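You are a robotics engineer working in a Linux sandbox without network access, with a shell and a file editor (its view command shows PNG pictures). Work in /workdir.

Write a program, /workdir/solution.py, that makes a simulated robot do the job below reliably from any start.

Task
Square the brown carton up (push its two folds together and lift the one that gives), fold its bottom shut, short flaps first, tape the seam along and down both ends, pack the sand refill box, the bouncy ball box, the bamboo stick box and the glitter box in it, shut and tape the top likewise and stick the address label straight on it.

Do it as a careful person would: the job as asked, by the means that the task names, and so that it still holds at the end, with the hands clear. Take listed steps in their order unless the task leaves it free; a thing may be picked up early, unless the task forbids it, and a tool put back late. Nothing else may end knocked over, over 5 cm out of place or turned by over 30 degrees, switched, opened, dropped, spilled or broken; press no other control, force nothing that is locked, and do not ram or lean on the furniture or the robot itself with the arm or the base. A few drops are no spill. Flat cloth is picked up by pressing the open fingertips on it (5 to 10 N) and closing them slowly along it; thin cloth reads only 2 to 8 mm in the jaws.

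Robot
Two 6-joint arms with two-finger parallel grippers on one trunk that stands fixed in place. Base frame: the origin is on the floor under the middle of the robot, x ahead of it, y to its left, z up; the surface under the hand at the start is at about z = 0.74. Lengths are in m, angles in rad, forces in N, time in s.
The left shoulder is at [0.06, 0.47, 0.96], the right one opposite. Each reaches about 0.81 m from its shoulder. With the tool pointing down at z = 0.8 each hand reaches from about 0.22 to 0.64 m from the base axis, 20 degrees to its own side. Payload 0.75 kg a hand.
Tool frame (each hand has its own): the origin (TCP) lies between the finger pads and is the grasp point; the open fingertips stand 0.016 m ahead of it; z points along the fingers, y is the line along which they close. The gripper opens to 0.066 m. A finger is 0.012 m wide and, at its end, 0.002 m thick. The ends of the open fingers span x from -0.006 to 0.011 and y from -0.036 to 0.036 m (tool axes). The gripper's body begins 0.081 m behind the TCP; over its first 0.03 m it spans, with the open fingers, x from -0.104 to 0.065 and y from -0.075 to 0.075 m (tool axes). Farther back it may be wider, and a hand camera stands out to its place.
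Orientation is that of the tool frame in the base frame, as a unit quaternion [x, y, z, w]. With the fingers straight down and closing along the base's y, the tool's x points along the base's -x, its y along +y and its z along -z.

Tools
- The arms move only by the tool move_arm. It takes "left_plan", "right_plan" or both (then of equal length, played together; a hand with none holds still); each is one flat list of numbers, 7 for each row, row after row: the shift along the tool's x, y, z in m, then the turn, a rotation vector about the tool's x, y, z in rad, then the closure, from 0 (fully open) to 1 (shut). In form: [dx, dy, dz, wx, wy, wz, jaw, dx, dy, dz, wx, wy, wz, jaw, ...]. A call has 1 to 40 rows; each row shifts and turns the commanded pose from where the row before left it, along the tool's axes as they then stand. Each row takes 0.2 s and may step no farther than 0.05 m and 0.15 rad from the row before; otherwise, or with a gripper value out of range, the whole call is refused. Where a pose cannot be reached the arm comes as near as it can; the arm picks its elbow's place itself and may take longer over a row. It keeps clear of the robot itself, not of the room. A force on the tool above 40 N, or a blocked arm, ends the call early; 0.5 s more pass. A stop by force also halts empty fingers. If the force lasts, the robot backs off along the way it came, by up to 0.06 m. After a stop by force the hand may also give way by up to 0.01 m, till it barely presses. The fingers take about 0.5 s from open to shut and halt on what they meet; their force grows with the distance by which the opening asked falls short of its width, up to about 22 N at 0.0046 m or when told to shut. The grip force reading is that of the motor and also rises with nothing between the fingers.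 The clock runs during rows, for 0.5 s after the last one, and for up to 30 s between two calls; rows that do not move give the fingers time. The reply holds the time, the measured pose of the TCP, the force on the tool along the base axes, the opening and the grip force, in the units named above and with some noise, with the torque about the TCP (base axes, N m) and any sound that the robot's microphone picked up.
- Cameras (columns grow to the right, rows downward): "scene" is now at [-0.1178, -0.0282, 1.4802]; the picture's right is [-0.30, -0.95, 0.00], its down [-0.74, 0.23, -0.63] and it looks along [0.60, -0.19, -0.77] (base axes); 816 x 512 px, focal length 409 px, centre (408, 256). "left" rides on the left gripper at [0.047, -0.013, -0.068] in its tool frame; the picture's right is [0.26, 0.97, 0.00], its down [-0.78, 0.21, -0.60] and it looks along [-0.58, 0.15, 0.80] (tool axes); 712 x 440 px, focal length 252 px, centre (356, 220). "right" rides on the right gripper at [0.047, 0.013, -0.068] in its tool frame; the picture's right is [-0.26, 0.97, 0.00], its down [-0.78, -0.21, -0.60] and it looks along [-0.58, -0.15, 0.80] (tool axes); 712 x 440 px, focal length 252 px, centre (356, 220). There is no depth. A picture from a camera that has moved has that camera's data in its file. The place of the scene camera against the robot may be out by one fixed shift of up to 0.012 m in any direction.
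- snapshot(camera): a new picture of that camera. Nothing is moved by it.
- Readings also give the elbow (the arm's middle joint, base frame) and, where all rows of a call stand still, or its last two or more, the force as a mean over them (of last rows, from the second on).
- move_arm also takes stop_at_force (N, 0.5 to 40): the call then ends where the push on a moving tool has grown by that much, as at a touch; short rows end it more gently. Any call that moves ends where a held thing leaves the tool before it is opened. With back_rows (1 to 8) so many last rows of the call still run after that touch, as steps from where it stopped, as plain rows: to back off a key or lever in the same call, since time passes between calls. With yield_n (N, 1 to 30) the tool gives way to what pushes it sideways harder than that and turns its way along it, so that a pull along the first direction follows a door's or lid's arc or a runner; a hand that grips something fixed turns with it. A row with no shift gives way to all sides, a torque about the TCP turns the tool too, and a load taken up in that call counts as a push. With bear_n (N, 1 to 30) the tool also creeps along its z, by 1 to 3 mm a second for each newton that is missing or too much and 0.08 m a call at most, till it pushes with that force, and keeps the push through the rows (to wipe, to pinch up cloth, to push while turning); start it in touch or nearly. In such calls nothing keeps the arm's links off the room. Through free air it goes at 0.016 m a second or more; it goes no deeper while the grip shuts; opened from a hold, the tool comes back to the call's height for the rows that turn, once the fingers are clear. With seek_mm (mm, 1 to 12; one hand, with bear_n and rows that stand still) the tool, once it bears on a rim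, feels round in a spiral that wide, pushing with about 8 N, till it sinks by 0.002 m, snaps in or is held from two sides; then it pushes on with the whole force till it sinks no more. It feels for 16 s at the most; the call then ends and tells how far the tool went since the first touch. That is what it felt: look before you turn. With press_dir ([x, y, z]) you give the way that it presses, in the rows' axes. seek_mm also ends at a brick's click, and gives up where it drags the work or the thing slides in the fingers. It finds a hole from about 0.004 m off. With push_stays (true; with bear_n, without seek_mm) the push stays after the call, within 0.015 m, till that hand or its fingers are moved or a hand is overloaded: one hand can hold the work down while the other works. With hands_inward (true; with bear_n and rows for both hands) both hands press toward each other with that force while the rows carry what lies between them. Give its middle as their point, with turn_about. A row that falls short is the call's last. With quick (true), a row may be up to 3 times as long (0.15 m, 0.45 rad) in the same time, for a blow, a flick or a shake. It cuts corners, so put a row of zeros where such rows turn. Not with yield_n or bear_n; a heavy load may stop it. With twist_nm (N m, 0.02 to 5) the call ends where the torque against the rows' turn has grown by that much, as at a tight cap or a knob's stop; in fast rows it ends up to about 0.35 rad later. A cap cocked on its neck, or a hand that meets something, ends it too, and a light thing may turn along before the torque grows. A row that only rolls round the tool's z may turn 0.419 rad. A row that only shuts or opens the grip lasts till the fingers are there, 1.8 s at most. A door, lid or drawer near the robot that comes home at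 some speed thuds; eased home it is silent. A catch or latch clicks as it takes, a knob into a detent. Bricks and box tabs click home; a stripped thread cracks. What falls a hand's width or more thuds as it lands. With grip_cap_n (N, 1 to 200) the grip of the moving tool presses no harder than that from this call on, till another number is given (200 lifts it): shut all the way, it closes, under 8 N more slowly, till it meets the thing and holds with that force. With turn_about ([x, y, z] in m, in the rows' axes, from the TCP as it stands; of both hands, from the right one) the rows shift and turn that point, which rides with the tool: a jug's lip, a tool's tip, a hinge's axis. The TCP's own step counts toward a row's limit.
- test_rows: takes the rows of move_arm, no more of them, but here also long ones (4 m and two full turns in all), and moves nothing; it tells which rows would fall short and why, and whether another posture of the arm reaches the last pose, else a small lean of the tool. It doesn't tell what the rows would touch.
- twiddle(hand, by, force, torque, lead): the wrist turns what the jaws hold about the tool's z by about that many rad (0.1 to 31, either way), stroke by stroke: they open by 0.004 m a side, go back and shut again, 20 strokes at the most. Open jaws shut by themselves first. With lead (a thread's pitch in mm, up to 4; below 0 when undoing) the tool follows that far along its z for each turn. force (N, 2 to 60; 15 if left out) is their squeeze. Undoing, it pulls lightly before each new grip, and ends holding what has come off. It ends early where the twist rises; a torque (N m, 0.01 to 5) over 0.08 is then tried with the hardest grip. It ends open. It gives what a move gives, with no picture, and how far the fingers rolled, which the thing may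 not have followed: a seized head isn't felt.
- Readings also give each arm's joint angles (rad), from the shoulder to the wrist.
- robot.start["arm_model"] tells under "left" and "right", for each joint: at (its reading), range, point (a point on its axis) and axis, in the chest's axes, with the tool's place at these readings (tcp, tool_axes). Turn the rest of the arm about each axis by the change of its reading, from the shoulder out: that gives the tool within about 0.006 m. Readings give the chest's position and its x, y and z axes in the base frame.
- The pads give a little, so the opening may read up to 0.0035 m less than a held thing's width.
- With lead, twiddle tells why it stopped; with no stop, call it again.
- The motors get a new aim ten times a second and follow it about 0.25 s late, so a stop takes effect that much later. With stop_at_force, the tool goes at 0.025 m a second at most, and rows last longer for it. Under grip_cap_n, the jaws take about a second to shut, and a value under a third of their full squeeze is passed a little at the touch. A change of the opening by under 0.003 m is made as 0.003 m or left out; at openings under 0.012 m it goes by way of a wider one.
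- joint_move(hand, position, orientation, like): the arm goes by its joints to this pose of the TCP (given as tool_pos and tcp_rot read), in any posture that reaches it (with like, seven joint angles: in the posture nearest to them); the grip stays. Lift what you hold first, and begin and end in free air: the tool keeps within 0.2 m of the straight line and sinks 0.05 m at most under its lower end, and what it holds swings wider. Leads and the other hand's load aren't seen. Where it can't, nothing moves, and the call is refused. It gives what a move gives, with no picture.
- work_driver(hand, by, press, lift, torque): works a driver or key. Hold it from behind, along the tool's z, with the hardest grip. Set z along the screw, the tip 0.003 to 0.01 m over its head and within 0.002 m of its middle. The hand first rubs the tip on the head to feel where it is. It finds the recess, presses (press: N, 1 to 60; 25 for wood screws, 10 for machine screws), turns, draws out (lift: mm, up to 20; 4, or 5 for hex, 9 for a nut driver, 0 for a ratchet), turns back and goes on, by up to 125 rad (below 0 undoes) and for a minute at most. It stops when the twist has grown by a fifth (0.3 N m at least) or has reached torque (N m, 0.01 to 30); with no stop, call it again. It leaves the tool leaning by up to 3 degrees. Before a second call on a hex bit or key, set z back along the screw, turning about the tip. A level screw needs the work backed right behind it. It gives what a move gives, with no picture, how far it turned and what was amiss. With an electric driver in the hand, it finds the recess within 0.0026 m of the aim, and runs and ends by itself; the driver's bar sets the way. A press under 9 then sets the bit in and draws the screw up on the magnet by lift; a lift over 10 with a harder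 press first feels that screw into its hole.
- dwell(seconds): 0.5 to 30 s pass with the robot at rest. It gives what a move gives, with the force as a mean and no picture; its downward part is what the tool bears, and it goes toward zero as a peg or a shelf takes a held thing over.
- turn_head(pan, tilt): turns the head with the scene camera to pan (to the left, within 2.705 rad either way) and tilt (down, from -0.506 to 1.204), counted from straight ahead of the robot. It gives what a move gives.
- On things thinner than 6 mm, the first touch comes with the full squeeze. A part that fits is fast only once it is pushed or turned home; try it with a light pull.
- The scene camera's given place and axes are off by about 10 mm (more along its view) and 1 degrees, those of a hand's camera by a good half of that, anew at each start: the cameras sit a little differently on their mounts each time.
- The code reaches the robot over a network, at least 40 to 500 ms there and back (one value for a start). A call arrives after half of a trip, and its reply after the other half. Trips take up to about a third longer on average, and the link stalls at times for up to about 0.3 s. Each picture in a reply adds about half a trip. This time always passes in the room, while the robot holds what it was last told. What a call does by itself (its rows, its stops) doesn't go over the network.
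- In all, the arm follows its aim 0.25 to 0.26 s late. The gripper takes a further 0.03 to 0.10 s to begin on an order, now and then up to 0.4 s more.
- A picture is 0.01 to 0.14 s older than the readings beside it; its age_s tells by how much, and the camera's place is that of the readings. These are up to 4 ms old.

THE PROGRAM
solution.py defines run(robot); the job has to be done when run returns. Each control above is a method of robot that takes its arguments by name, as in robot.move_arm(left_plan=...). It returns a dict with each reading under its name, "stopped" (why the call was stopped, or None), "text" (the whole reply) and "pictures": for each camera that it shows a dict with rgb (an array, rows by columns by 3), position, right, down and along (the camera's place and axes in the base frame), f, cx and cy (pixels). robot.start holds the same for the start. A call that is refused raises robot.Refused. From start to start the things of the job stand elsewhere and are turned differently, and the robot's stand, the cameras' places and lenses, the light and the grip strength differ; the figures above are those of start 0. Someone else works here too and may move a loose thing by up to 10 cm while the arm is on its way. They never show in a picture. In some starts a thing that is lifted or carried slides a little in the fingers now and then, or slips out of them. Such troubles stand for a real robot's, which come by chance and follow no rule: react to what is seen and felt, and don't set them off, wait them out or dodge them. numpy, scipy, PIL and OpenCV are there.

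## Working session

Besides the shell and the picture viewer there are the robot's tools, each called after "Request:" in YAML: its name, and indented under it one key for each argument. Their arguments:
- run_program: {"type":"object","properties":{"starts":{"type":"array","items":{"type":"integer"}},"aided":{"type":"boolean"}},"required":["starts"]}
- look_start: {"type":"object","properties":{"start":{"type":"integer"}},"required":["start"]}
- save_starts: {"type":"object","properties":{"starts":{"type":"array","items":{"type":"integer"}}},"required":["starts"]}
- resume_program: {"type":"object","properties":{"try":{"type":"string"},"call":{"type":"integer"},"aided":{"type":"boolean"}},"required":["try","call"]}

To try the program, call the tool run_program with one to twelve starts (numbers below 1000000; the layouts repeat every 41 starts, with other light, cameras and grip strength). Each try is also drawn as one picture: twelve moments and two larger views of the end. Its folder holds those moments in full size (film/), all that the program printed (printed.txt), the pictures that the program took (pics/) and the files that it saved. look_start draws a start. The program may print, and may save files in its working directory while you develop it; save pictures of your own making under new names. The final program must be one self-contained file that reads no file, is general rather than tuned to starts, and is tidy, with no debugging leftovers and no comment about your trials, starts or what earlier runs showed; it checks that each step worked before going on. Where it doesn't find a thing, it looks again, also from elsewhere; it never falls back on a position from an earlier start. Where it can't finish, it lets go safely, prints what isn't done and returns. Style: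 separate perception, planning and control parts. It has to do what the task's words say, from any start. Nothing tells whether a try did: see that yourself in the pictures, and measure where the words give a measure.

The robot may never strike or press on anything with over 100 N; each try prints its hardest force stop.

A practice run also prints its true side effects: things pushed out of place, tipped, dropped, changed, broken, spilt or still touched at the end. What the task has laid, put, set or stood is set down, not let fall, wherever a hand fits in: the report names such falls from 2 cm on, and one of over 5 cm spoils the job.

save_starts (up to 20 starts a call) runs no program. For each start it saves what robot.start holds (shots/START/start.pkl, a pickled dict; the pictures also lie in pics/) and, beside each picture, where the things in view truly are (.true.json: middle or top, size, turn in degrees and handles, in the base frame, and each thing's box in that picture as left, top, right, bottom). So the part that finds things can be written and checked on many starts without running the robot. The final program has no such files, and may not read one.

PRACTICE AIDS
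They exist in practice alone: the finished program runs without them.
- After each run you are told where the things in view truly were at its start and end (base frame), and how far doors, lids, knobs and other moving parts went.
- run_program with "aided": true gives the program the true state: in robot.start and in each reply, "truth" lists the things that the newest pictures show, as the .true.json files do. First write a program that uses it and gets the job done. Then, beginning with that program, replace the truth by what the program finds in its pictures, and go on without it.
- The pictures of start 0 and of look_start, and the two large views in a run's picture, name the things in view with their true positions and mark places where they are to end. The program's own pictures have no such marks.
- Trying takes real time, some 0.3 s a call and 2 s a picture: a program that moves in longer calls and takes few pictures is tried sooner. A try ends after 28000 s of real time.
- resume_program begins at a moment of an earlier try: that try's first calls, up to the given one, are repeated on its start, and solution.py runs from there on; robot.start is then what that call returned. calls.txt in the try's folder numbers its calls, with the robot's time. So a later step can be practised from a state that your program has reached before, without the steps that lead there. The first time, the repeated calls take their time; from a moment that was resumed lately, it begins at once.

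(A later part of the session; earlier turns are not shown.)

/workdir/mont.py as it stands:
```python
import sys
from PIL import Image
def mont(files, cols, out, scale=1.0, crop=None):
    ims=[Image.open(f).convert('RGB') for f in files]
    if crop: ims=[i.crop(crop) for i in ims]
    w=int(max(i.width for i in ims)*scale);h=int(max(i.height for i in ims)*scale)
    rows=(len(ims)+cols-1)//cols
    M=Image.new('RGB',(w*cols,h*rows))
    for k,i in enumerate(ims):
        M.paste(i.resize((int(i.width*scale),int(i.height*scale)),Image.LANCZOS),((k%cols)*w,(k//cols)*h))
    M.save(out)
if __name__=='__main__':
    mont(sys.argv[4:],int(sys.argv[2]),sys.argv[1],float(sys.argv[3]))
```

View /workdir/v/a.png

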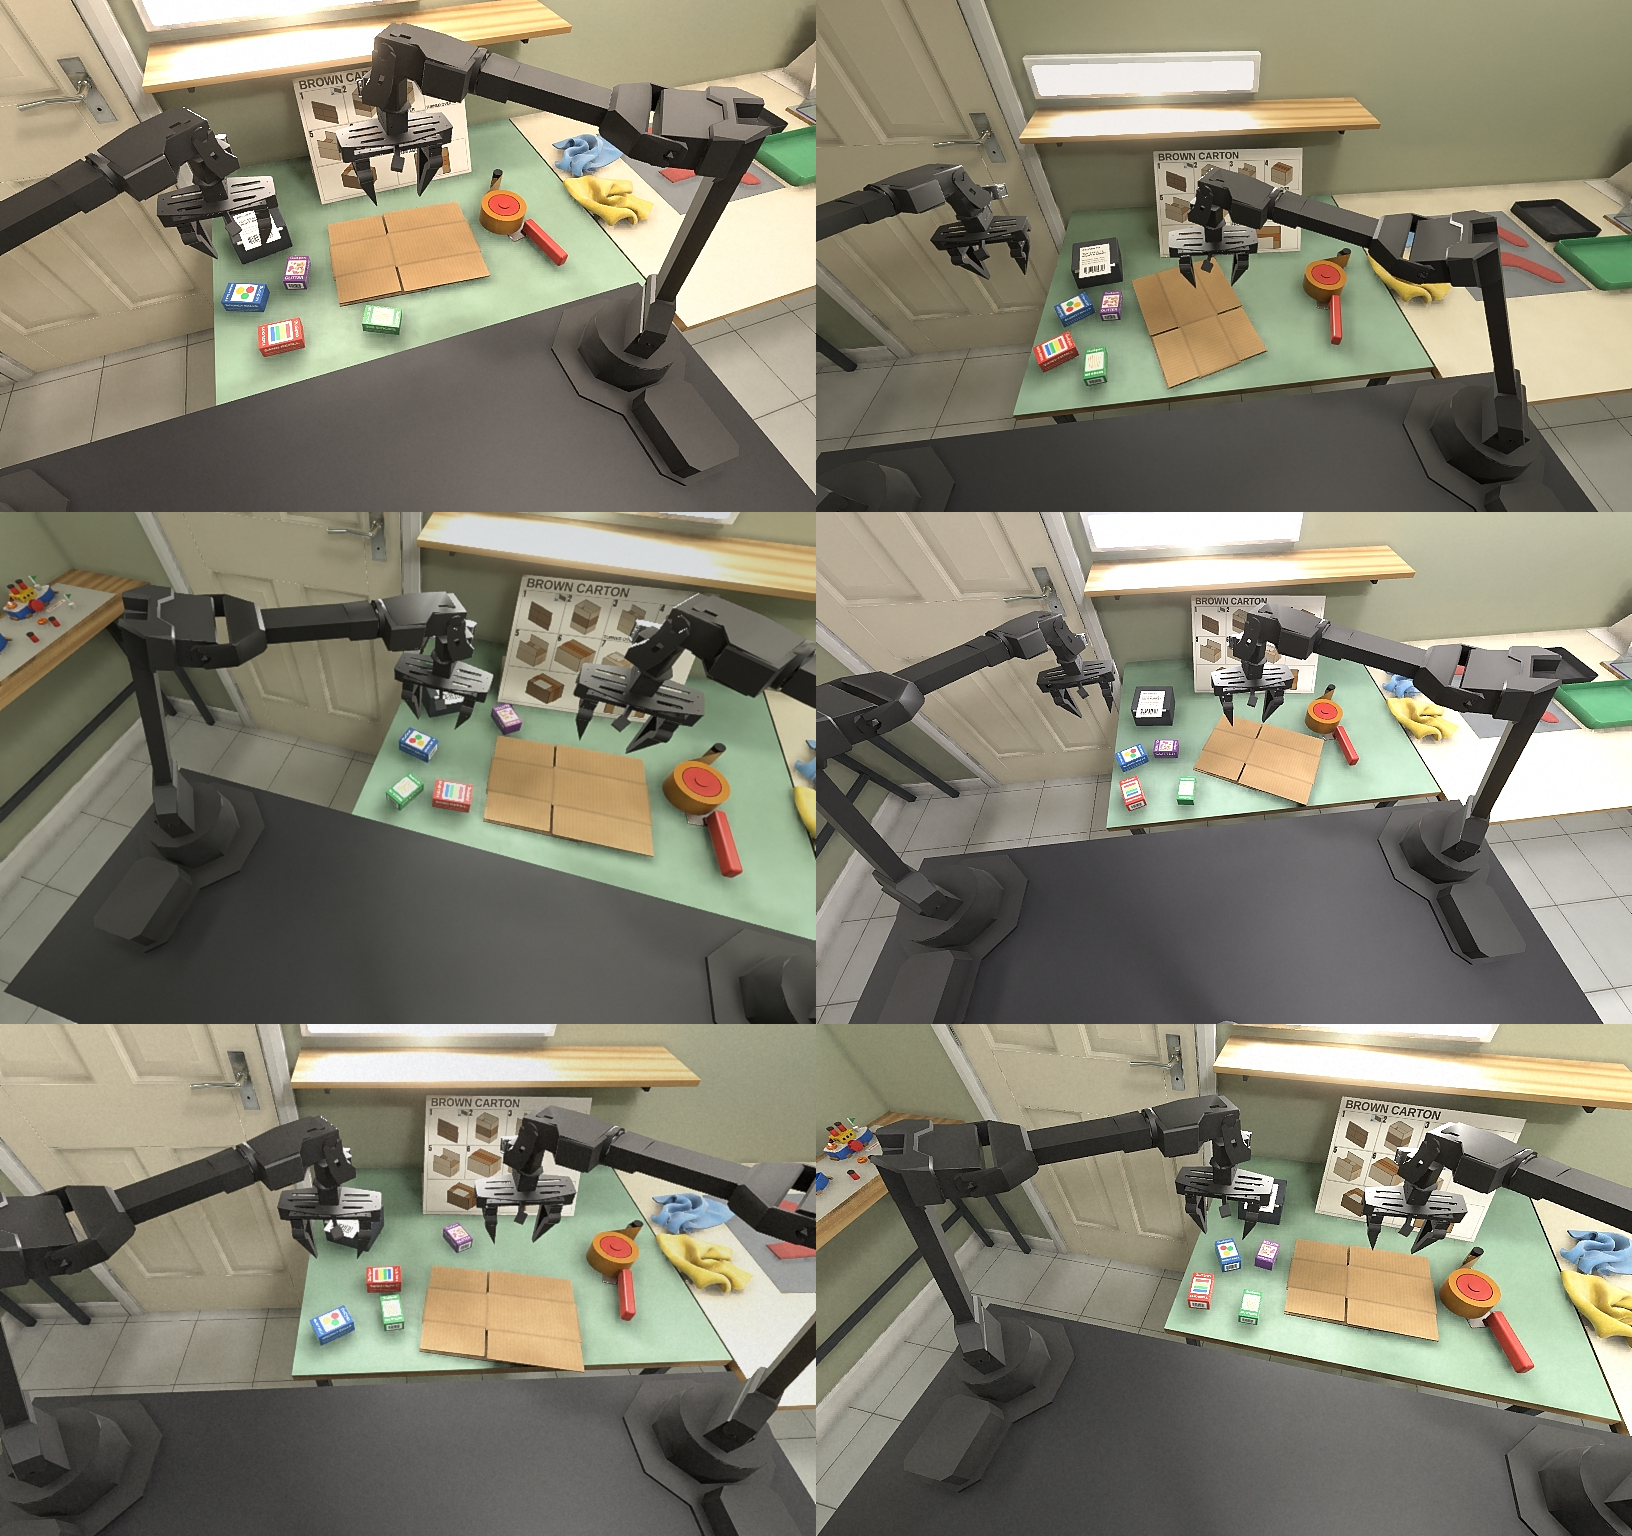

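View /workdir/v/b.png

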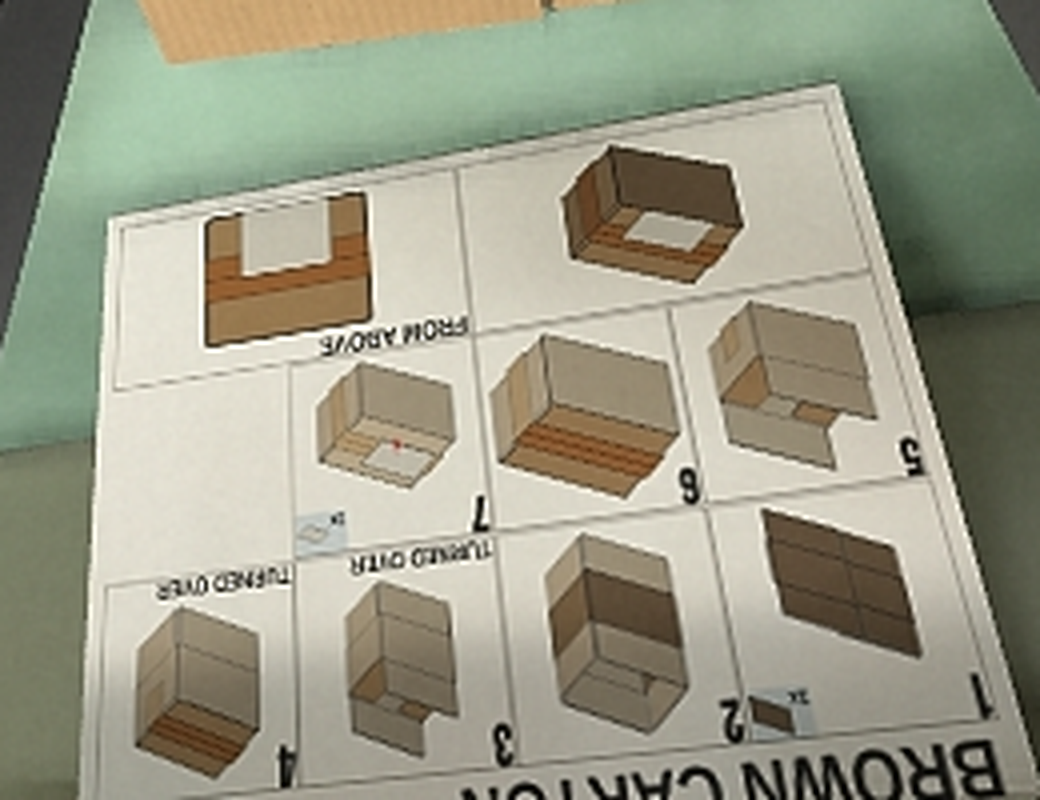

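```bash
cd /workdir; python3 -c "
import json,collections
D=collections.defaultdict(dict)
for i in range(31):
    for c in ['scene','left','right']:
        for t in json.load(open(f'shots/{i}/pics/000_{c}.true.json'))['things']:
            D[t['name']][i]=t
print(list(D))
for n in ['brown carton','label feeder','address label']+[k for k in D if 'tape' in k or 'board' in k or 'gun' in k or 'sheet' in k]:
    print(n)
    for i,t in D[n].items(): print(' ',i,{k:v for k,v in t.items() if k not in('name','box')})
for n in ['sand refill box','bouncy ball box','bamboo stick box','glitter box']:
    print(n,set(tuple(t['size']) for t in D[n].values()))
    print([ (t['centre'][:2],t['yaw']) for t in D[n].values()])
"
```

```text
['brown carton', 'sand refill box', 'brown carton inside', 'bouncy ball box', 'bamboo stick box', 'glitter box', 'address label', 'brown carton left bottom flap', 'brown carton front bottom flap', 'label feeder', 'brown carton back bottom flap', 'brown carton left wall', 'brown carton back wall', 'brown carton left top flap', 'brown carton front top flap', 'brown carton back top flap', 'red tape gun', 'carton leaflet']
brown carton
  0 {'centre': [0.472, -0.15, 0.742], 'size': [0.2, 0.101, 0.004], 'yaw': -95.0, 'tilt': 0, 'foot_top_z': [0.74, 0.743]}
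  1 {'centre': [0.392, -0.042, 0.742], 'size': [0.2, 0.101, 0.004], 'yaw': 16.0, 'tilt': 0, 'foot_top_z': [0.74, 0.743]}
  2 {'centre': [0.412, -0.105, 0.742], 'size': [0.2, 0.101, 0.004], 'yaw': -88.0, 'tilt': 0, 'foot_top_z': [0.74, 0.743]}
  3 {'centre': [0.465, -0.118, 0.742], 'size': [0.2, 0.101, 0.004], 'yaw': -118.0, 'tilt': 0, 'foot_top_z': [0.74, 0.743]}
  4 {'centre': [0.392, -0.168, 0.742], 'size': [0.2, 0.101, 0.004], 'yaw': -101.0, 'tilt': 0, 'foot_top_z': [0.74, 0.743]}
  6 {'centre': [0.508, -0.162, 0.742], 'size': [0.2, 0.101, 0.004], 'yaw': -88.0, 'tilt': 0, 'foot_top_z': [0.74, 0.743]}
  7 {'centre': [0.414, -0.139, 0.742], 'size': [0.2, 0.101, 0.004], 'yaw': -73.0, 'tilt': 0, 'foot_top_z': [0.74, 0.743]}
  8 {'centre': [0.318, -0.297, 0.742], 'size': [0.2, 0.101, 0.004], 'yaw': -97.0, 'tilt': 0, 'foot_top_z': [0.74, 0.743]}
  9 {'centre': [0.427, -0.214, 0.742], 'size': [0.2, 0.101, 0.004], 'yaw': -87.0, 'tilt': 0, 'foot_top_z': [0.74, 0.743]}
  11 {'centre': [0.477, -0.047, 0.742], 'size': [0.2, 0.101, 0.004], 'yaw': -88.0, 'tilt': 0, 'foot_top_z': [0.74, 0.743]}
  12 {'centre': [0.448, -0.09, 0.742], 'size': [0.2, 0.101, 0.004], 'yaw': -90.0, 'tilt': 0, 'foot_top_z': [0.74, 0.743]}
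  13 {'centre': [0.417, -0.124, 0.742], 'size': [0.2, 0.101, 0.004], 'yaw': -56.0, 'tilt': 0, 'foot_top_z': [0.74, 0.743]}
  14 {'centre': [0.353, -0.107, 0.742], 'size': [0.2, 0.101, 0.004], 'yaw': -98.0, 'tilt': 0, 'foot_top_z': [0.74, 0.743]}
  15 {'centre': [0.362, -0.11, 0.742], 'size': [0.2, 0.101, 0.004], 'yaw': -89.0, 'tilt': 0, 'foot_top_z': [0.74, 0.743]}
  16 {'centre': [0.437, -0.057, 0.742], 'size': [0.2, 0.101, 0.004], 'yaw': -87.0, 'tilt': 0, 'foot_top_z': [0.74, 0.743]}
  17 {'centre': [0.435, -0.153, 0.742], 'size': [0.2, 0.101, 0.004], 'yaw': -91.0, 'tilt': 0, 'foot_top_z': [0.74, 0.743]}
  18 {'centre': [0.408, -0.133, 0.742], 'size': [0.2, 0.101, 0.004], 'yaw': -87.0, 'tilt': 0, 'foot_top_z': [0.74, 0.743]}
  19 {'centre': [0.34, -0.202, 0.742], 'size': [0.2, 0.101, 0.004], 'yaw': -86.0, 'tilt': 0, 'foot_top_z': [0.74, 0.743]}
  20 {'centre': [0.376, -0.074, 0.742], 'size': [0.2, 0.101, 0.004], 'yaw': -87.0, 'tilt': 0, 'foot_top_z': [0.74, 0.743]}
  21 {'centre': [0.448, -0.09, 0.742], 'size': [0.2, 0.101, 0.004], 'yaw': -90.0, 'tilt': 0, 'foot_top_z': [0.74, 0.743]}
  22 {'centre': [0.378, -0.146, 0.742], 'size': [0.2, 0.101, 0.004], 'yaw': -97.0, 'tilt': 0, 'foot_top_z': [0.74, 0.743]}
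  23 {'centre': [0.448, -0.19, 0.742], 'size': [0.2, 0.101, 0.004], 'yaw': -90.0, 'tilt': 0, 'foot_top_z': [0.74, 0.743]}
  24 {'centre': [0.448, -0.09, 0.742], 'size': [0.2, 0.101, 0.004], 'yaw': -90.0, 'tilt': 0, 'foot_top_z': [0.74, 0.743]}
  25 {'centre': [0.358, -0.13, 0.742], 'size': [0.2, 0.101, 0.004], 'yaw': -66.0, 'tilt': 0, 'foot_top_z': [0.74, 0.743]}
  27 {'centre': [0.399, -0.07, 0.742], 'size': [0.2, 0.101, 0.004], 'yaw': -106.0, 'tilt': 0, 'foot_top_z': [0.74, 0.743]}
  28 {'centre': [0.42, -0.283, 0.742], 'size': [0.2, 0.101, 0.004], 'yaw': -68.0, 'tilt': 0, 'foot_top_z': [0.74, 0.743]}
  29 {'centre': [0.492, -0.075, 0.742], 'size': [0.2, 0.101, 0.004], 'yaw': -67.0, 'tilt': 0, 'foot_top_z': [0.74, 0.743]}
  30 {'centre': [0.397, -0.095, 0.742], 'size': [0.2, 0.101, 0.004], 'yaw': -97.0, 'tilt': 0, 'foot_top_z': [0.74, 0.743]}
label feeder
  0 {'centre': [0.596, 0.095, 0.777], 'size': [0.12, 0.118, 0.075], 'yaw': -80.0, 'tilt': 0, 'foot_top_z': [0.74, 0.815]}
  1 {'centre': [0.637, 0.229, 0.777], 'size': [0.12, 0.118, 0.075], 'yaw': -83.0, 'tilt': 0, 'foot_top_z': [0.74, 0.815]}
  2 {'centre': [0.612, 0.149, 0.777], 'size': [0.12, 0.118, 0.075], 'yaw': -58.0, 'tilt': 0, 'foot_top_z': [0.74, 0.815]}
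  3 {'centre': [0.643, 0.135, 0.777], 'size': [0.12, 0.118, 0.075], 'yaw': -96.0, 'tilt': 0, 'foot_top_z': [0.74, 0.815]}
  4 {'centre': [0.651, 0.097, 0.777], 'size': [0.12, 0.118, 0.075], 'yaw': -113.0, 'tilt': 0, 'foot_top_z': [0.74, 0.815]}
  5 {'centre': [0.682, 0.109, 0.777], 'size': [0.12, 0.118, 0.075], 'yaw': -90.0, 'tilt': 0, 'foot_top_z': [0.74, 0.815]}
  6 {'centre': [0.667, 0.108, 0.777], 'size': [0.12, 0.118, 0.075], 'yaw': -92.0, 'tilt': 0, 'foot_top_z': [0.74, 0.815]}
  7 {'centre': [0.655, 0.127, 0.777], 'size': [0.12, 0.118, 0.075], 'yaw': -74.0, 'tilt': 0, 'foot_top_z': [0.74, 0.815]}
  8 {'centre': [0.558, -0.018, 0.777], 'size': [0.12, 0.118, 0.075], 'yaw': -89.0, 'tilt': 0, 'foot_top_z': [0.74, 0.815]}
  9 {'centre': [0.601, 0.075, 0.777], 'size': [0.12, 0.118, 0.075], 'yaw': -83.0, 'tilt': 0, 'foot_top_z': [0.74, 0.815]}
  10 {'centre': [0.673, 0.157, 0.777], 'size': [0.12, 0.118, 0.075], 'yaw': -75.0, 'tilt': 0, 'foot_top_z': [0.74, 0.815]}
  11 {'centre': [0.635, 0.191, 0.777], 'size': [0.12, 0.118, 0.075], 'yaw': -111.0, 'tilt': 0, 'foot_top_z': [0.74, 0.815]}
  13 {'centre': [0.609, 0.078, 0.777], 'size': [0.12, 0.118, 0.075], 'yaw': -106.0, 'tilt': 0, 'foot_top_z': [0.74, 0.815]}
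  14 {'centre': [0.57, 0.108, 0.777], 'size': [0.12, 0.118, 0.075], 'yaw': -89.0, 'tilt': 0, 'foot_top_z': [0.74, 0.815]}
  15 {'centre': [0.639, 0.122, 0.777], 'size': [0.12, 0.118, 0.075], 'yaw': -80.0, 'tilt': 0, 'foot_top_z': [0.74, 0.815]}
  16 {'centre': [0.557, 0.208, 0.777], 'size': [0.12, 0.118, 0.075], 'yaw': -95.0, 'tilt': 0, 'foot_top_z': [0.74, 0.815]}
  17 {'centre': [0.606, 0.111, 0.777], 'size': [0.12, 0.118, 0.075], 'yaw': -92.0, 'tilt': 0, 'foot_top_z': [0.74, 0.815]}
  19 {'centre': [0.638, 0.029, 0.777], 'size': [0.12, 0.118, 0.075], 'yaw': -119.0, 'tilt': 0, 'foot_top_z': [0.74, 0.815]}
  20 {'centre': [0.626, 0.137, 0.777], 'size': [0.12, 0.118, 0.075], 'yaw': -89.0, 'tilt': 0, 'foot_top_z': [0.74, 0.815]}
  21 {'centre': [0.634, 0.13, 0.777], 'size': [0.12, 0.118, 0.075], 'yaw': -90.0, 'tilt': 0, 'foot_top_z': [0.74, 0.815]}
  23 {'centre': [0.634, 0.03, 0.777], 'size': [0.12, 0.118, 0.075], 'yaw': -90.0, 'tilt': 0, 'foot_top_z': [0.74, 0.815]}
  27 {'centre': [0.616, 0.205, 0.777], 'size': [0.12, 0.118, 0.075], 'yaw': -109.0, 'tilt': 0, 'foot_top_z': [0.74, 0.815]}
  28 {'centre': [0.608, -0.025, 0.777], 'size': [0.12, 0.118, 0.075], 'yaw': -83.0, 'tilt': 0, 'foot_top_z': [0.74, 0.815]}
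  29 {'centre': [0.651, 0.175, 0.777], 'size': [0.12, 0.118, 0.075], 'yaw': -88.0, 'tilt': 0, 'foot_top_z': [0.74, 0.815]}
  30 {'centre': [0.673, 0.144, 0.777], 'size': [0.12, 0.118, 0.075], 'yaw': -77.0, 'tilt': 0, 'foot_top_z': [0.74, 0.815]}
address label
  0 {'centre': [0.57, 0.09, 0.815], 'size': [0.076, 0.114, 0.0], 'yaw': -80.0, 'tilt': 0, 'foot_top_z': [0.814, 0.816]}
  1 {'centre': [0.611, 0.226, 0.815], 'size': [0.076, 0.114, 0.0], 'yaw': -83.0, 'tilt': 0, 'foot_top_z': [0.814, 0.816]}
  2 {'centre': [0.59, 0.136, 0.815], 'size': [0.076, 0.114, 0.0], 'yaw': -58.0, 'tilt': 0, 'foot_top_z': [0.814, 0.816]}
  3 {'centre': [0.617, 0.138, 0.815], 'size': [0.076, 0.114, 0.0], 'yaw': -96.0, 'tilt': 0, 'foot_top_z': [0.814, 0.816]}
  4 {'centre': [0.627, 0.107, 0.815], 'size': [0.076, 0.114, 0.0], 'yaw': -113.0, 'tilt': 0, 'foot_top_z': [0.814, 0.816]}
  5 {'centre': [0.656, 0.109, 0.815], 'size': [0.076, 0.114, 0.0], 'yaw': -90.0, 'tilt': 0, 'foot_top_z': [0.814, 0.816]}
  6 {'centre': [0.641, 0.109, 0.815], 'size': [0.076, 0.114, 0.0], 'yaw': -92.0, 'tilt': 0, 'foot_top_z': [0.814, 0.816]}
  7 {'centre': [0.63, 0.12, 0.815], 'size': [0.076, 0.114, 0.0], 'yaw': -74.0, 'tilt': 0, 'foot_top_z': [0.814, 0.816]}
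  8 {'centre': [0.532, -0.019, 0.815], 'size': [0.076, 0.114, 0.0], 'yaw': -89.0, 'tilt': 0, 'foot_top_z': [0.814, 0.816]}
  9 {'centre': [0.575, 0.072, 0.815], 'size': [0.076, 0.114, 0.0], 'yaw': -83.0, 'tilt': 0, 'foot_top_z': [0.814, 0.816]}
  10 {'centre': [0.647, 0.15, 0.815], 'size': [0.076, 0.114, 0.0], 'yaw': -75.0, 'tilt': 0, 'foot_top_z': [0.814, 0.816]}
  11 {'centre': [0.611, 0.2, 0.815], 'size': [0.076, 0.114, 0.0], 'yaw': -111.0, 'tilt': 0, 'foot_top_z': [0.814, 0.816]}
  12 {'centre': [0.608, 0.13, 0.815], 'size': [0.076, 0.114, 0.0], 'yaw': -90.0, 'tilt': 0, 'foot_top_z': [0.814, 0.816]}
  13 {'centre': [0.584, 0.085, 0.815], 'size': [0.076, 0.114, 0.0], 'yaw': -106.0, 'tilt': 0, 'foot_top_z': [0.814, 0.816]}
  14 {'centre': [0.544, 0.108, 0.815], 'size': [0.076, 0.114, 0.0], 'yaw': -89.0, 'tilt': 0, 'foot_top_z': [0.814, 0.816]}
  15 {'centre': [0.613, 0.117, 0.815], 'size': [0.076, 0.114, 0.0], 'yaw': -80.0, 'tilt': 0, 'foot_top_z': [0.814, 0.816]}
  16 {'centre': [0.531, 0.21, 0.815], 'size': [0.076, 0.114, 0.0], 'yaw': -95.0, 'tilt': 0, 'foot_top_z': [0.814, 0.816]}
  17 {'centre': [0.58, 0.112, 0.815], 'size': [0.076, 0.114, 0.0], 'yaw': -92.0, 'tilt': 0, 'foot_top_z': [0.814, 0.816]}
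  18 {'centre': [0.634, 0.125, 0.815], 'size': [0.076, 0.114, 0.0], 'yaw': -69.0, 'tilt': 0, 'foot_top_z': [0.814, 0.816]}
  19 {'centre': [0.616, 0.042, 0.815], 'size': [0.076, 0.114, 0.0], 'yaw': -119.0, 'tilt': 0, 'foot_top_z': [0.814, 0.816]}
  20 {'centre': [0.6, 0.137, 0.815], 'size': [0.076, 0.114, 0.0], 'yaw': -89.0, 'tilt': 0, 'foot_top_z': [0.814, 0.816]}
  21 {'centre': [0.608, 0.13, 0.815], 'size': [0.076, 0.114, 0.0], 'yaw': -90.0, 'tilt': 0, 'foot_top_z': [0.814, 0.816]}
  22 {'centre': [0.53, 0.062, 0.815], 'size': [0.076, 0.114, 0.0], 'yaw': -91.0, 'tilt': 0, 'foot_top_z': [0.814, 0.816]}
  23 {'centre': [0.608, 0.03, 0.815], 'size': [0.076, 0.114, 0.0], 'yaw': -90.0, 'tilt': 0, 'foot_top_z': [0.814, 0.816]}
  24 {'centre': [0.608, 0.13, 0.815], 'size': [0.076, 0.114, 0.0], 'yaw': -90.0, 'tilt': 0, 'foot_top_z': [0.814, 0.816]}
  25 {'centre': [0.619, 0.116, 0.815], 'size': [0.076, 0.114, 0.0], 'yaw': -93.0, 'tilt': 0, 'foot_top_z': [0.814, 0.816]}
  26 {'centre': [0.658, 0.168, 0.815], 'size': [0.076, 0.114, 0.0], 'yaw': -99.0, 'tilt': 0, 'foot_top_z': [0.814, 0.816]}
  27 {'centre': [0.591, 0.214, 0.815], 'size': [0.076, 0.114, 0.0], 'yaw': -109.0, 'tilt': 0, 'foot_top_z': [0.814, 0.816]}
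  28 {'centre': [0.582, -0.028, 0.815], 'size': [0.076, 0.114, 0.0], 'yaw': -83.0, 'tilt': 0, 'foot_top_z': [0.814, 0.816]}
  29 {'centre': [0.625, 0.174, 0.815], 'size': [0.076, 0.114, 0.0], 'yaw': -88.0, 'tilt': 0, 'foot_top_z': [0.814, 0.816]}
  30 {'centre': [0.648, 0.138, 0.815], 'size': [0.076, 0.114, 0.0], 'yaw': -77.0, 'tilt': 0, 'foot_top_z': [0.814, 0.816]}
red tape gun
  5 {'centre': [0.443, -0.426, 0.769], 'size': [0.307, 0.125, 0.058], 'yaw': 16.0, 'tilt': 0, 'foot_top_z': [0.74, 0.798], 'handles': [[0.358, -0.469, 0.769]]}
  12 {'centre': [0.472, -0.453, 0.769], 'size': [0.307, 0.125, 0.058], 'yaw': 5.0, 'tilt': 0, 'foot_top_z': [0.74, 0.798], 'handles': [[0.38, -0.478, 0.769]]}
  18 {'centre': [0.501, -0.485, 0.769], 'size': [0.307, 0.125, 0.058], 'yaw': 20.0, 'tilt': 0, 'foot_top_z': [0.74, 0.798], 'handles': [[0.419, -0.533, 0.769]]}
  24 {'centre': [0.472, -0.453, 0.769], 'size': [0.307, 0.125, 0.058], 'yaw': 5.0, 'tilt': 0, 'foot_top_z': [0.74, 0.798], 'handles': [[0.38, -0.478, 0.769]]}
  25 {'centre': [0.458, -0.455, 0.769], 'size': [0.307, 0.125, 0.058], 'yaw': 19.0, 'tilt': 0, 'foot_top_z': [0.74, 0.798], 'handles': [[0.375, -0.501, 0.769]]}
sand refill box {(0.05, 0.08, 0.036)}
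[([0.314, 0.079], 177.0), ([0.378, 0.294], -153.0), ([0.318, 0.062], -174.0), ([0.334, 0.191], -73.0), ([0.477, 0.022], 1.0), ([0.356, 0.199], -84.0), ([0.405, 0.146], -143.0), ([0.34, 0.21], -100.0), ([0.298, 0.033], -78.0), ([0.324, 0.079], 62.0), ([0.327, 0.162], 3.0), ([0.393, 0.251], 100.0), ([0.334, 0.169], -137.0), ([0.338, 0.175], -78.0), ([0.307, 0.156], -108.0), ([0.374, 0.196], 43.0), ([0.333, 0.267], -11.0), ([0.258, 0.035], -1.0), ([0.326, 0.202], -110.0), ([0.315, 0.061], -97.0), ([0.634, -0.065], -53.0), ([0.336, 0.212], 81.0), ([0.311, 0.119], 158.0), ([0.342, 0.058], -125.0), ([0.348, 0.175], -92.0), ([0.32, 0.147], -153.0), ([0.392, 0.208], 58.0), ([0.332, 0.252], 69.0), ([0.347, 0.019], -87.0), ([0.32, 0.24], -136.0), ([0.31, 0.197], -85.0)]
bouncy ball box {(0.05, 0.08, 0.034)}
[([0.431, 0.139], 160.0), ([0.498, 0.274], 30.0), ([0.434, 0.172], -14.0), ([0.458, 0.201], -157.0), ([0.354, 0.134], -152.0), ([0.48, 0.163], -62.0), ([0.545, 0.09], -88.0), ([0.451, 0.21], 15.0), ([0.427, -0.006], -13.0), ([0.476, 0.055], -156.0), ([0.437, 0.146], 90.0), ([0.497, 0.252], -80.0), ([0.451, 0.213], 78.0), ([0.438, 0.189], -3.0), ([0.43, 0.166], 121.0), ([0.512, 0.157], -10.0), ([0.427, 0.237], 38.0), ([0.461, 0.129], 35.0), ([0.464, 0.196], -100.0), ([0.43, 0.106], -169.0), ([0.342, 0.167], -75.0), ([0.512, 0.194], -61.0), ([0.417, 0.136], -129.0), ([0.46, 0.101], -35.0), ([0.461, 0.144], 96.0), ([0.535, 0.2], -3.0), ([0.544, 0.187], -145.0), ([0.447, 0.2], -52.0), ([0.458, 0.044], 83.0), ([0.429, 0.264], -134.0), ([0.537, 0.187], -30.0)]
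bamboo stick box {(0.044, 0.074, 0.03)}
[([0.293, -0.119], 155.0), ([0.333, 0.202], -85.0), ([0.302, 0.164], -118.0), ([0.327, 0.046], 81.0), ([0.383, 0.006], -83.0), ([0.339, 0.077], -88.0), ([0.374, -0.023], -46.0), ([0.344, 0.036], -107.0), ([0.33, -0.124], 115.0), ([0.352, -0.017], -86.0), ([0.381, 0.035], 144.0), ([0.359, 0.143], 106.0), ([0.372, 0.082], -92.0), ([0.353, 0.044], 174.0), ([0.294, 0.075], -98.0), ([0.359, 0.046], -85.0), ([0.319, 0.105], 178.0), ([0.394, 0.007], -154.0), ([0.398, 0.12], 80.0), ([0.341, -0.042], 58.0), ([0.352, 0.07], -87.0), ([0.328, 0.066], -128.0), ([0.311, 0.026], 85.0), ([0.617, -0.119], 79.0), ([0.348, 0.085], -92.0), ([0.34, 0.038], 79.0), ([0.411, 0.083], -82.0), ([0.32, 0.142], -123.0), ([0.334, -0.09], -77.0), ([0.33, 0.114], -103.0), ([0.38, 0.089], -173.0)]
glitter box {(0.046, 0.07, 0.032)}
[([0.464, 0.027], -107.0), ([0.5, 0.183], -91.0), ([0.577, -0.014], 128.0), ([0.479, 0.1], 173.0), ([0.613, -0.169], -64.0), ([0.504, 0.064], 82.0), ([0.51, 0.006], -175.0), ([0.508, 0.102], -149.0), ([0.431, -0.127], -60.0), ([0.529, -0.057], -83.0), ([0.542, 0.095], 154.0), ([0.451, 0.13], 13.0), ([0.512, 0.047], 73.0), ([0.457, 0.066], -89.0), ([0.437, 0.062], -132.0), ([0.487, 0.031], -99.0), ([0.509, 0.087], 91.0), ([0.477, 0.012], -15.0), ([0.525, 0.101], 96.0), ([0.506, -0.021], 155.0), ([0.473, 0.121], -63.0), ([0.506, 0.055], 129.0), ([0.41, 0.037], -89.0), ([0.445, -0.037], 170.0), ([0.516, 0.074], -83.0), ([0.465, 0.097], -143.0), ([0.533, 0.074], 92.0), ([0.462, 0.105], -83.0), ([0.441, -0.065], -76.0), ([0.49, 0.161], -31.0), ([0.52, 0.06], -145.0)]
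```

Request:
look_start:
  start: 1

```text
t: 0.0
left_tool_pos: [0.4237, 0.3356, 0.9837]
left_tcp_rot: [0.001, 1.0, 0.001, -0.004]
left_force: [0.3, 0.0, -0.5]
left_wrist_torque: [0.04, -0.03, 0.01]
left_opening: 0.066
left_grasp_force: 0.1
left_joint angles: [0.353, 0.127, 0.0, 1.667, 0.002, 1.358, 0.351]
left_elbow: [0.1511, 0.4359, 1.2498]
right_tool_pos: [0.3487, -0.0622, 0.9889]
right_tcp_rot: [-0.001, 1.0, -0.004, -0.003]
right_force: [0.5, 0.4, -0.5]
right_wrist_torque: [-0.02, 0.03, 0.01]
right_opening: 0.066
right_grasp_force: 0.0
right_joint angles: [0.955, 0.525, 0.0, 1.049, 0.0, 1.58, 0.953]
right_elbow: [0.177, -0.305, 1.1901]
chest position: [0.0001, 0.0, 0.96]
chest axes: [[1.0, 0.0, 0.0], [0.0, 1.0, 0.0], [0.0, 0.0, 1.0]]
head pan, tilt: [-0.134, 0.763]
pictures: runs/003_start1/pics/000_scene.png, runs/003_start1/pics/000_right.png, runs/003_start1/pics/000_left.png
```

```bash
cd /workdir; python3 -c "
from mont import *
mont([f'shots/{i}/pics/000_scene.png' for i in range(6,31)],5,'v/a.png',0.5)
"; python3 - <<'E'
import json
for i in range(31):
    for c in ['scene','left','right']:
        for t in json.load(open(f'/workdir/shots/{i}/pics/000_{c}.true.json'))['things']:
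            if 'leaflet' in t['name'] or 'gun' in t['name']: print(i,c,t)
E
```

```text
5 scene {'name': 'red tape gun', 'centre': [0.443, -0.426, 0.769], 'size': [0.307, 0.125, 0.058], 'yaw': 16.0, 'tilt': 0, 'foot_top_z': [0.74, 0.798], 'handles': [[0.358, -0.469, 0.769]], 'box': [623, 223, 719, 349]}
5 left {'name': 'red tape gun', 'centre': [0.443, -0.426, 0.769], 'size': [0.307, 0.125, 0.058], 'yaw': 16.0, 'tilt': 0, 'foot_top_z': [0.74, 0.798], 'handles': [[0.358, -0.469, 0.769]]}
5 right {'name': 'red tape gun', 'centre': [0.443, -0.426, 0.769], 'size': [0.307, 0.125, 0.058], 'yaw': 16.0, 'tilt': 0, 'foot_top_z': [0.74, 0.798], 'handles': [[0.358, -0.469, 0.769]], 'box': [1, 62, 244, 283]}
12 scene {'name': 'red tape gun', 'centre': [0.472, -0.453, 0.769], 'size': [0.307, 0.125, 0.058], 'yaw': 5.0, 'tilt': 0, 'foot_top_z': [0.74, 0.798], 'handles': [[0.38, -0.478, 0.769]], 'box': [538, 209, 618, 314]}
12 left {'name': 'red tape gun', 'centre': [0.472, -0.453, 0.769], 'size': [0.307, 0.125, 0.058], 'yaw': 5.0, 'tilt': 0, 'foot_top_z': [0.74, 0.798], 'handles': [[0.38, -0.478, 0.769]]}
12 right {'name': 'red tape gun', 'centre': [0.472, -0.453, 0.769], 'size': [0.307, 0.125, 0.058], 'yaw': 5.0, 'tilt': 0, 'foot_top_z': [0.74, 0.798], 'handles': [[0.38, -0.478, 0.769]], 'box': [70, 82, 252, 287]}
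18 scene {'name': 'red tape gun', 'centre': [0.501, -0.485, 0.769], 'size': [0.307, 0.125, 0.058], 'yaw': 20.0, 'tilt': 0, 'foot_top_z': [0.74, 0.798], 'handles': [[0.419, -0.533, 0.769]], 'box': [474, 163, 549, 236]}
18 left {'name': 'red tape gun', 'centre': [0.501, -0.485, 0.769], 'size': [0.307, 0.125, 0.058], 'yaw': 20.0, 'tilt': 0, 'foot_top_z': [0.74, 0.798], 'handles': [[0.419, -0.533, 0.769]]}
18 right {'name': 'red tape gun', 'centre': [0.501, -0.485, 0.769], 'size': [0.307, 0.125, 0.058], 'yaw': 20.0, 'tilt': 0, 'foot_top_z': [0.74, 0.798], 'handles': [[0.419, -0.533, 0.769]], 'box': [80, 182, 246, 298]}
22 scene {'name': 'carton leaflet', 'centre': [0.699, -0.233, 0.873], 'size': [0.42, 0.193, 0.265], 'yaw': -91.0, 'tilt': 0, 'foot_top_z': [0.74, 1.005], 'box': [462, 61, 645, 200]}
22 left {'name': 'carton leaflet', 'centre': [0.699, -0.233, 0.873], 'size': [0.42, 0.193, 0.265], 'yaw': -91.0, 'tilt': 0, 'foot_top_z': [0.74, 1.005], 'box': [0, 157, 230, 404]}
22 right {'name': 'carton leaflet', 'centre': [0.699, -0.233, 0.873], 'size': [0.42, 0.193, 0.265], 'yaw': -91.0, 'tilt': 0, 'foot_top_z': [0.74, 1.005], 'box': [239, 221, 586, 440]}
24 scene {'name': 'red tape gun', 'centre': [0.472, -0.453, 0.769], 'size': [0.307, 0.125, 0.058], 'yaw': 5.0, 'tilt': 0, 'foot_top_z': [0.74, 0.798], 'handles': [[0.38, -0.478, 0.769]], 'box': [500, 163, 571, 260]}
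24 left {'name': 'red tape gun', 'centre': [0.472, -0.453, 0.769], 'size': [0.307, 0.125, 0.058], 'yaw': 5.0, 'tilt': 0, 'foot_top_z': [0.74, 0.798], 'handles': [[0.38, -0.478, 0.769]]}
24 right {'name': 'red tape gun', 'centre': [0.472, -0.453, 0.769], 'size': [0.307, 0.125, 0.058], 'yaw': 5.0, 'tilt': 0, 'foot_top_z': [0.74, 0.798], 'handles': [[0.38, -0.478, 0.769]], 'box': [81, 177, 235, 329]}
25 scene {'name': 'red tape gun', 'centre': [0.458, -0.455, 0.769], 'size': [0.307, 0.125, 0.058], 'yaw': 19.0, 'tilt': 0, 'foot_top_z': [0.74, 0.798], 'handles': [[0.375, -0.501, 0.769]], 'box': [525, 210, 618, 310]}
25 left {'name': 'red tape gun', 'centre': [0.458, -0.455, 0.769], 'size': [0.307, 0.125, 0.058], 'yaw': 19.0, 'tilt': 0, 'foot_top_z': [0.74, 0.798], 'handles': [[0.375, -0.501, 0.769]]}
25 right {'name': 'red tape gun', 'centre': [0.458, -0.455, 0.769], 'size': [0.307, 0.125, 0.058], 'yaw': 19.0, 'tilt': 0, 'foot_top_z': [0.74, 0.798], 'handles': [[0.375, -0.501, 0.769]], 'box': [0, 147, 211, 311]}
```

View /workdir/v/a.png

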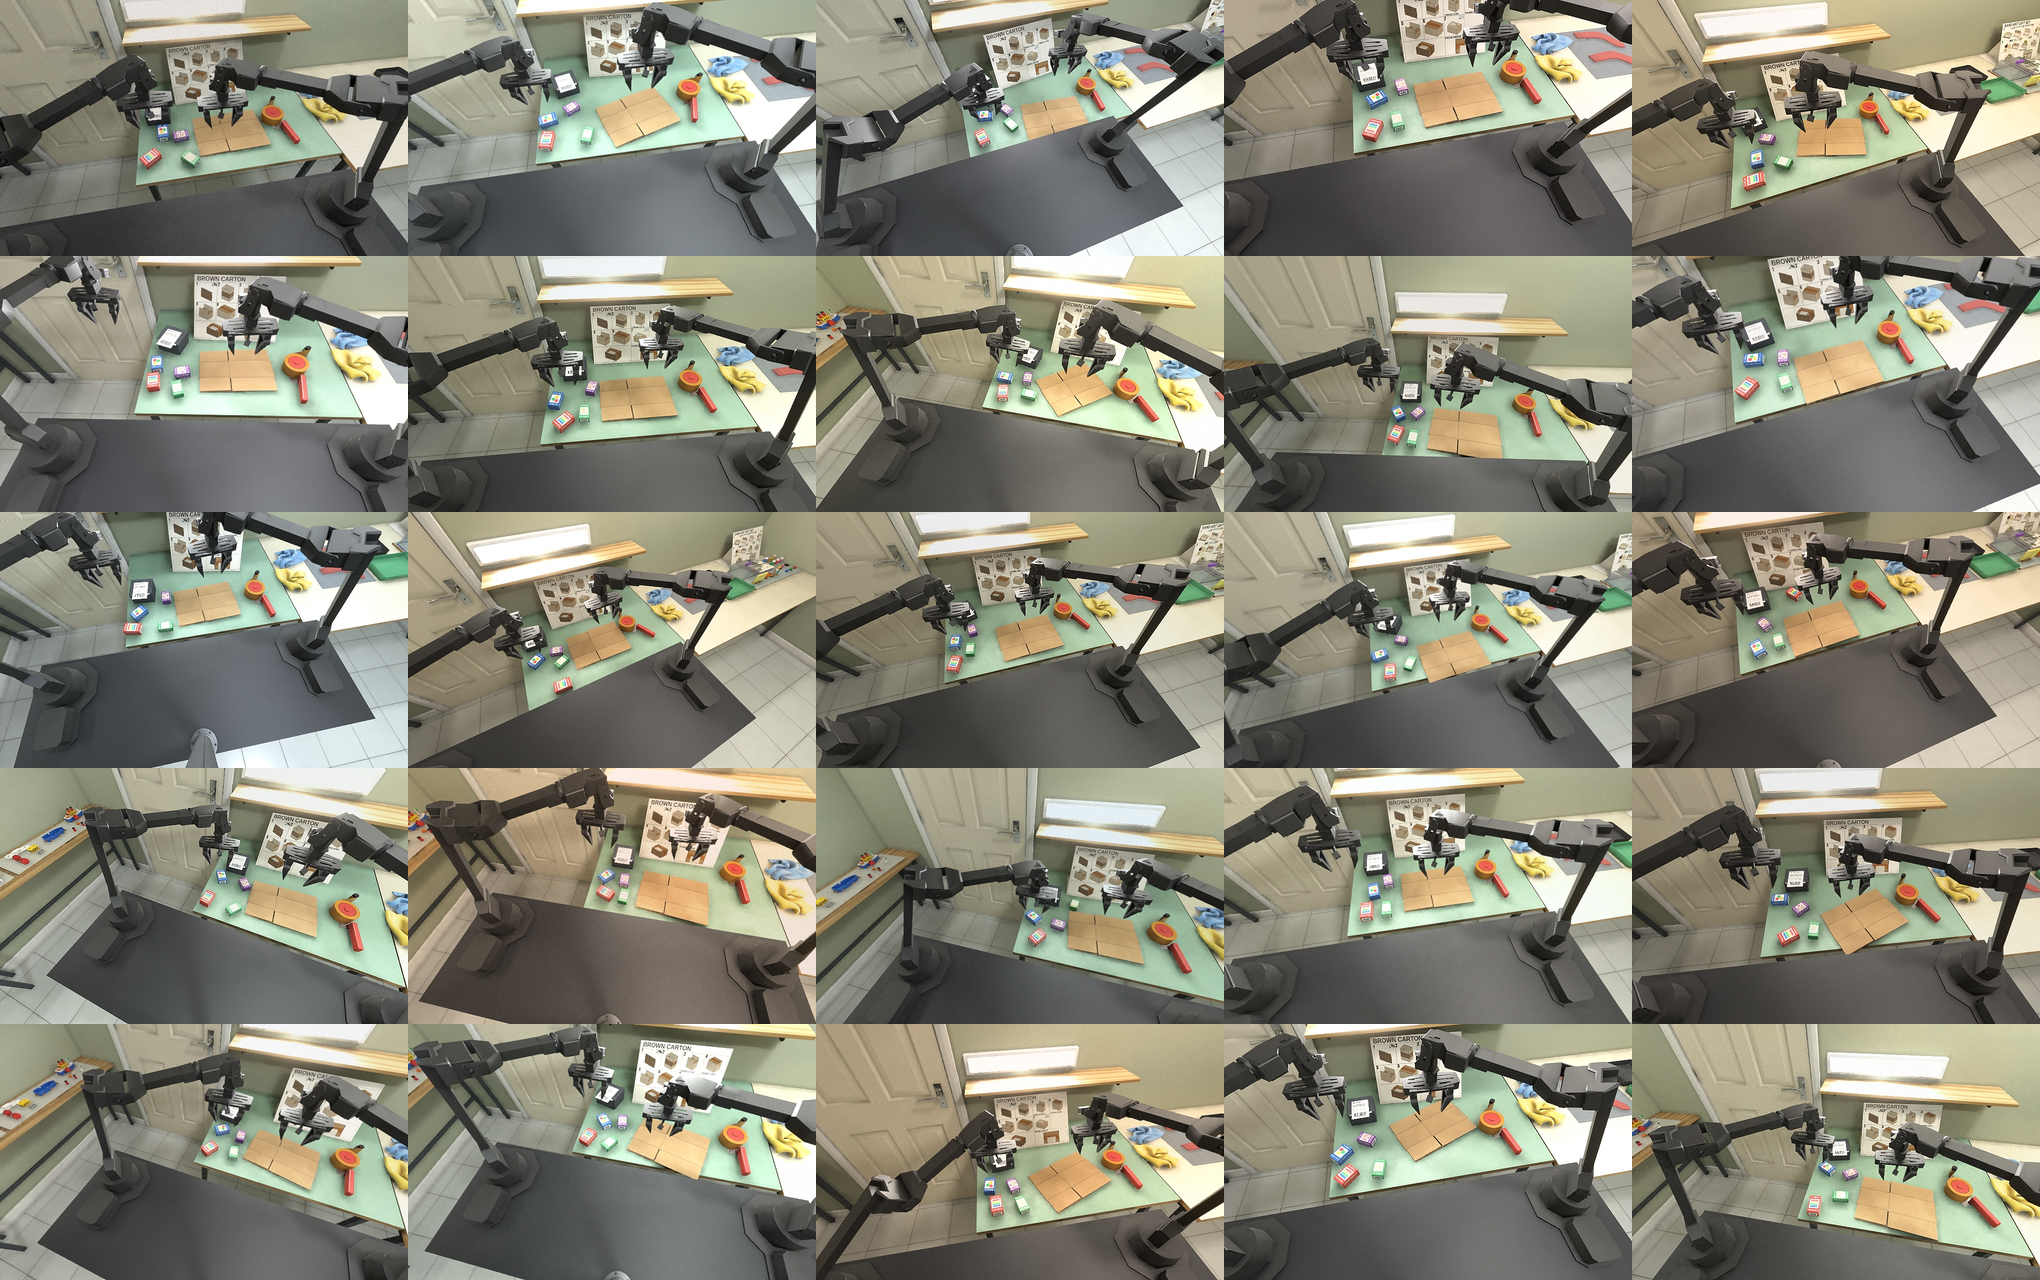

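```bash
cd /workdir; mkdir -p src; cat > src/x0.py <<'E'
import time, json, pickle
import numpy as np
from scipy.spatial.transform import Rotation as Rot
from PIL import Image

def R_of(q): return Rot.from_quat(q).as_matrix()
def frame(z, y):
    z=np.array(z,float); z/=np.linalg.norm(z); y=np.array(y,float); y-=z*(y@z); y/=np.linalg.norm(y)
    return np.column_stack([np.cross(y,z),y,z])

class H:
    def __init__(s, robot):
        s.r=robot; s.last=robot.start
        s.cmd={h:(np.array(robot.start[h+'_tool_pos']),R_of(robot.start[h+'_tcp_rot'])) for h in('left','right')}
        s.jaw={'left':0,'right':0}
    def go(s,h,p,R,jaw=None,**kw):
        p0,R0=s.cmd[h]; p=np.array(p,float)
        if jaw is not None: s.jaw[h]=jaw
        w=Rot.from_matrix(R0.T@R).as_rotvec()
        n=int(max(1,np.ceil(np.linalg.norm(p-p0)/0.03),np.ceil(np.linalg.norm(w)/0.12)))
        rows=[];Rc=R0
        for i in range(n):
            rows+=list(Rc.T@((p-p0)/n))+list(w/n)+[s.jaw[h]]
            Rc=Rc@Rot.from_rotvec(w/n).as_matrix()
        t=time.time()
        o=s.r.move_arm(**{h+'_plan':[float(v) for v in rows]},**kw)
        s.cmd[h]=(p,R); s.last=o
        pm=np.array(o[h+'_tool_pos']);Rm=R_of(o[h+'_tcp_rot'])
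        print(h,'t',o['t'],'n',n,'err mm',np.round((pm-p)*1000,1),'deg',np.round(np.degrees(Rot.from_matrix(Rm@R.T).as_rotvec()),1),'F',o[h+'_force'],'q',o[h+'_joint angles'],o['stopped'],list(o['pictures']),'wall',round(time.time()-t,2))
        return o

def run(robot):
    print([k for k in dir(robot) if not k.startswith('_')])
    print(json.dumps(robot.start.get('truth')))
    a=H(robot)
    D=frame([0,0,-1],[0,1,0])
    o=a.go('right',[0.35,-0.3,1.05],D); print(o['text']); print(list(o))
    for i in range(3): a.go('right',[0.35,-0.3,1.05],D)
    o=a.go('left',[0.4,0.3,1.05],D)
    o=robot.snapshot(camera='scene'); print(o['text']); print(list(o)); print(json.dumps(o.get('truth')))
    # over the gun, camera straight down
    T=frame([-0.58,0,-0.8],[0,1,0])
    for p,R in [([0.42,-0.45,0.93],D),([0.5,-0.45,0.88],T),([0.52,-0.45,0.84],T),([0.5,-0.45,0.95],D)]:
        a.go('right',p,R); o=robot.snapshot(camera='right')
    print(json.dumps(o.get('truth')))
    a.go('right',[0.5,-0.36,0.9],frame([0,0,-1],[1,0,0]))
    a.go('right',[0.5,-0.33,0.82],frame([0,0,-1],[1,0,0]));robot.snapshot(camera='right')
    a.go('right',[0.5,-0.33,0.95],frame([0,0,-1],[1,0,0]))
    a.go('right',[0.5,-0.55,0.95],frame([0,0,-1],[0,1,0]))
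    a.go('right',[0.5,-0.58,0.82],frame([0,0,-1],[-1,0,0]));robot.snapshot(camera='right')
    a.go('right',[0.5,-0.58,1.0],frame([0,0,-1],[-1,0,0]))
    a.go('left',[0.5,0.13,0.9],D);robot.snapshot(camera='left')
    a.go('left',[0.49,0.13,0.82],D);robot.snapshot(camera='left')
    a.go('left',[0.49,0.13,1.0],D)
    print(robot.test_rows(left_plan=[0,0,0.5,0,0,0,0])['text'])
    print(robot.turn_head(pan=0.0,tilt=0.9)['text'])
    robot.snapshot(camera='scene')
E
cp src/x0.py solution.py
```

```text
(no output)
```

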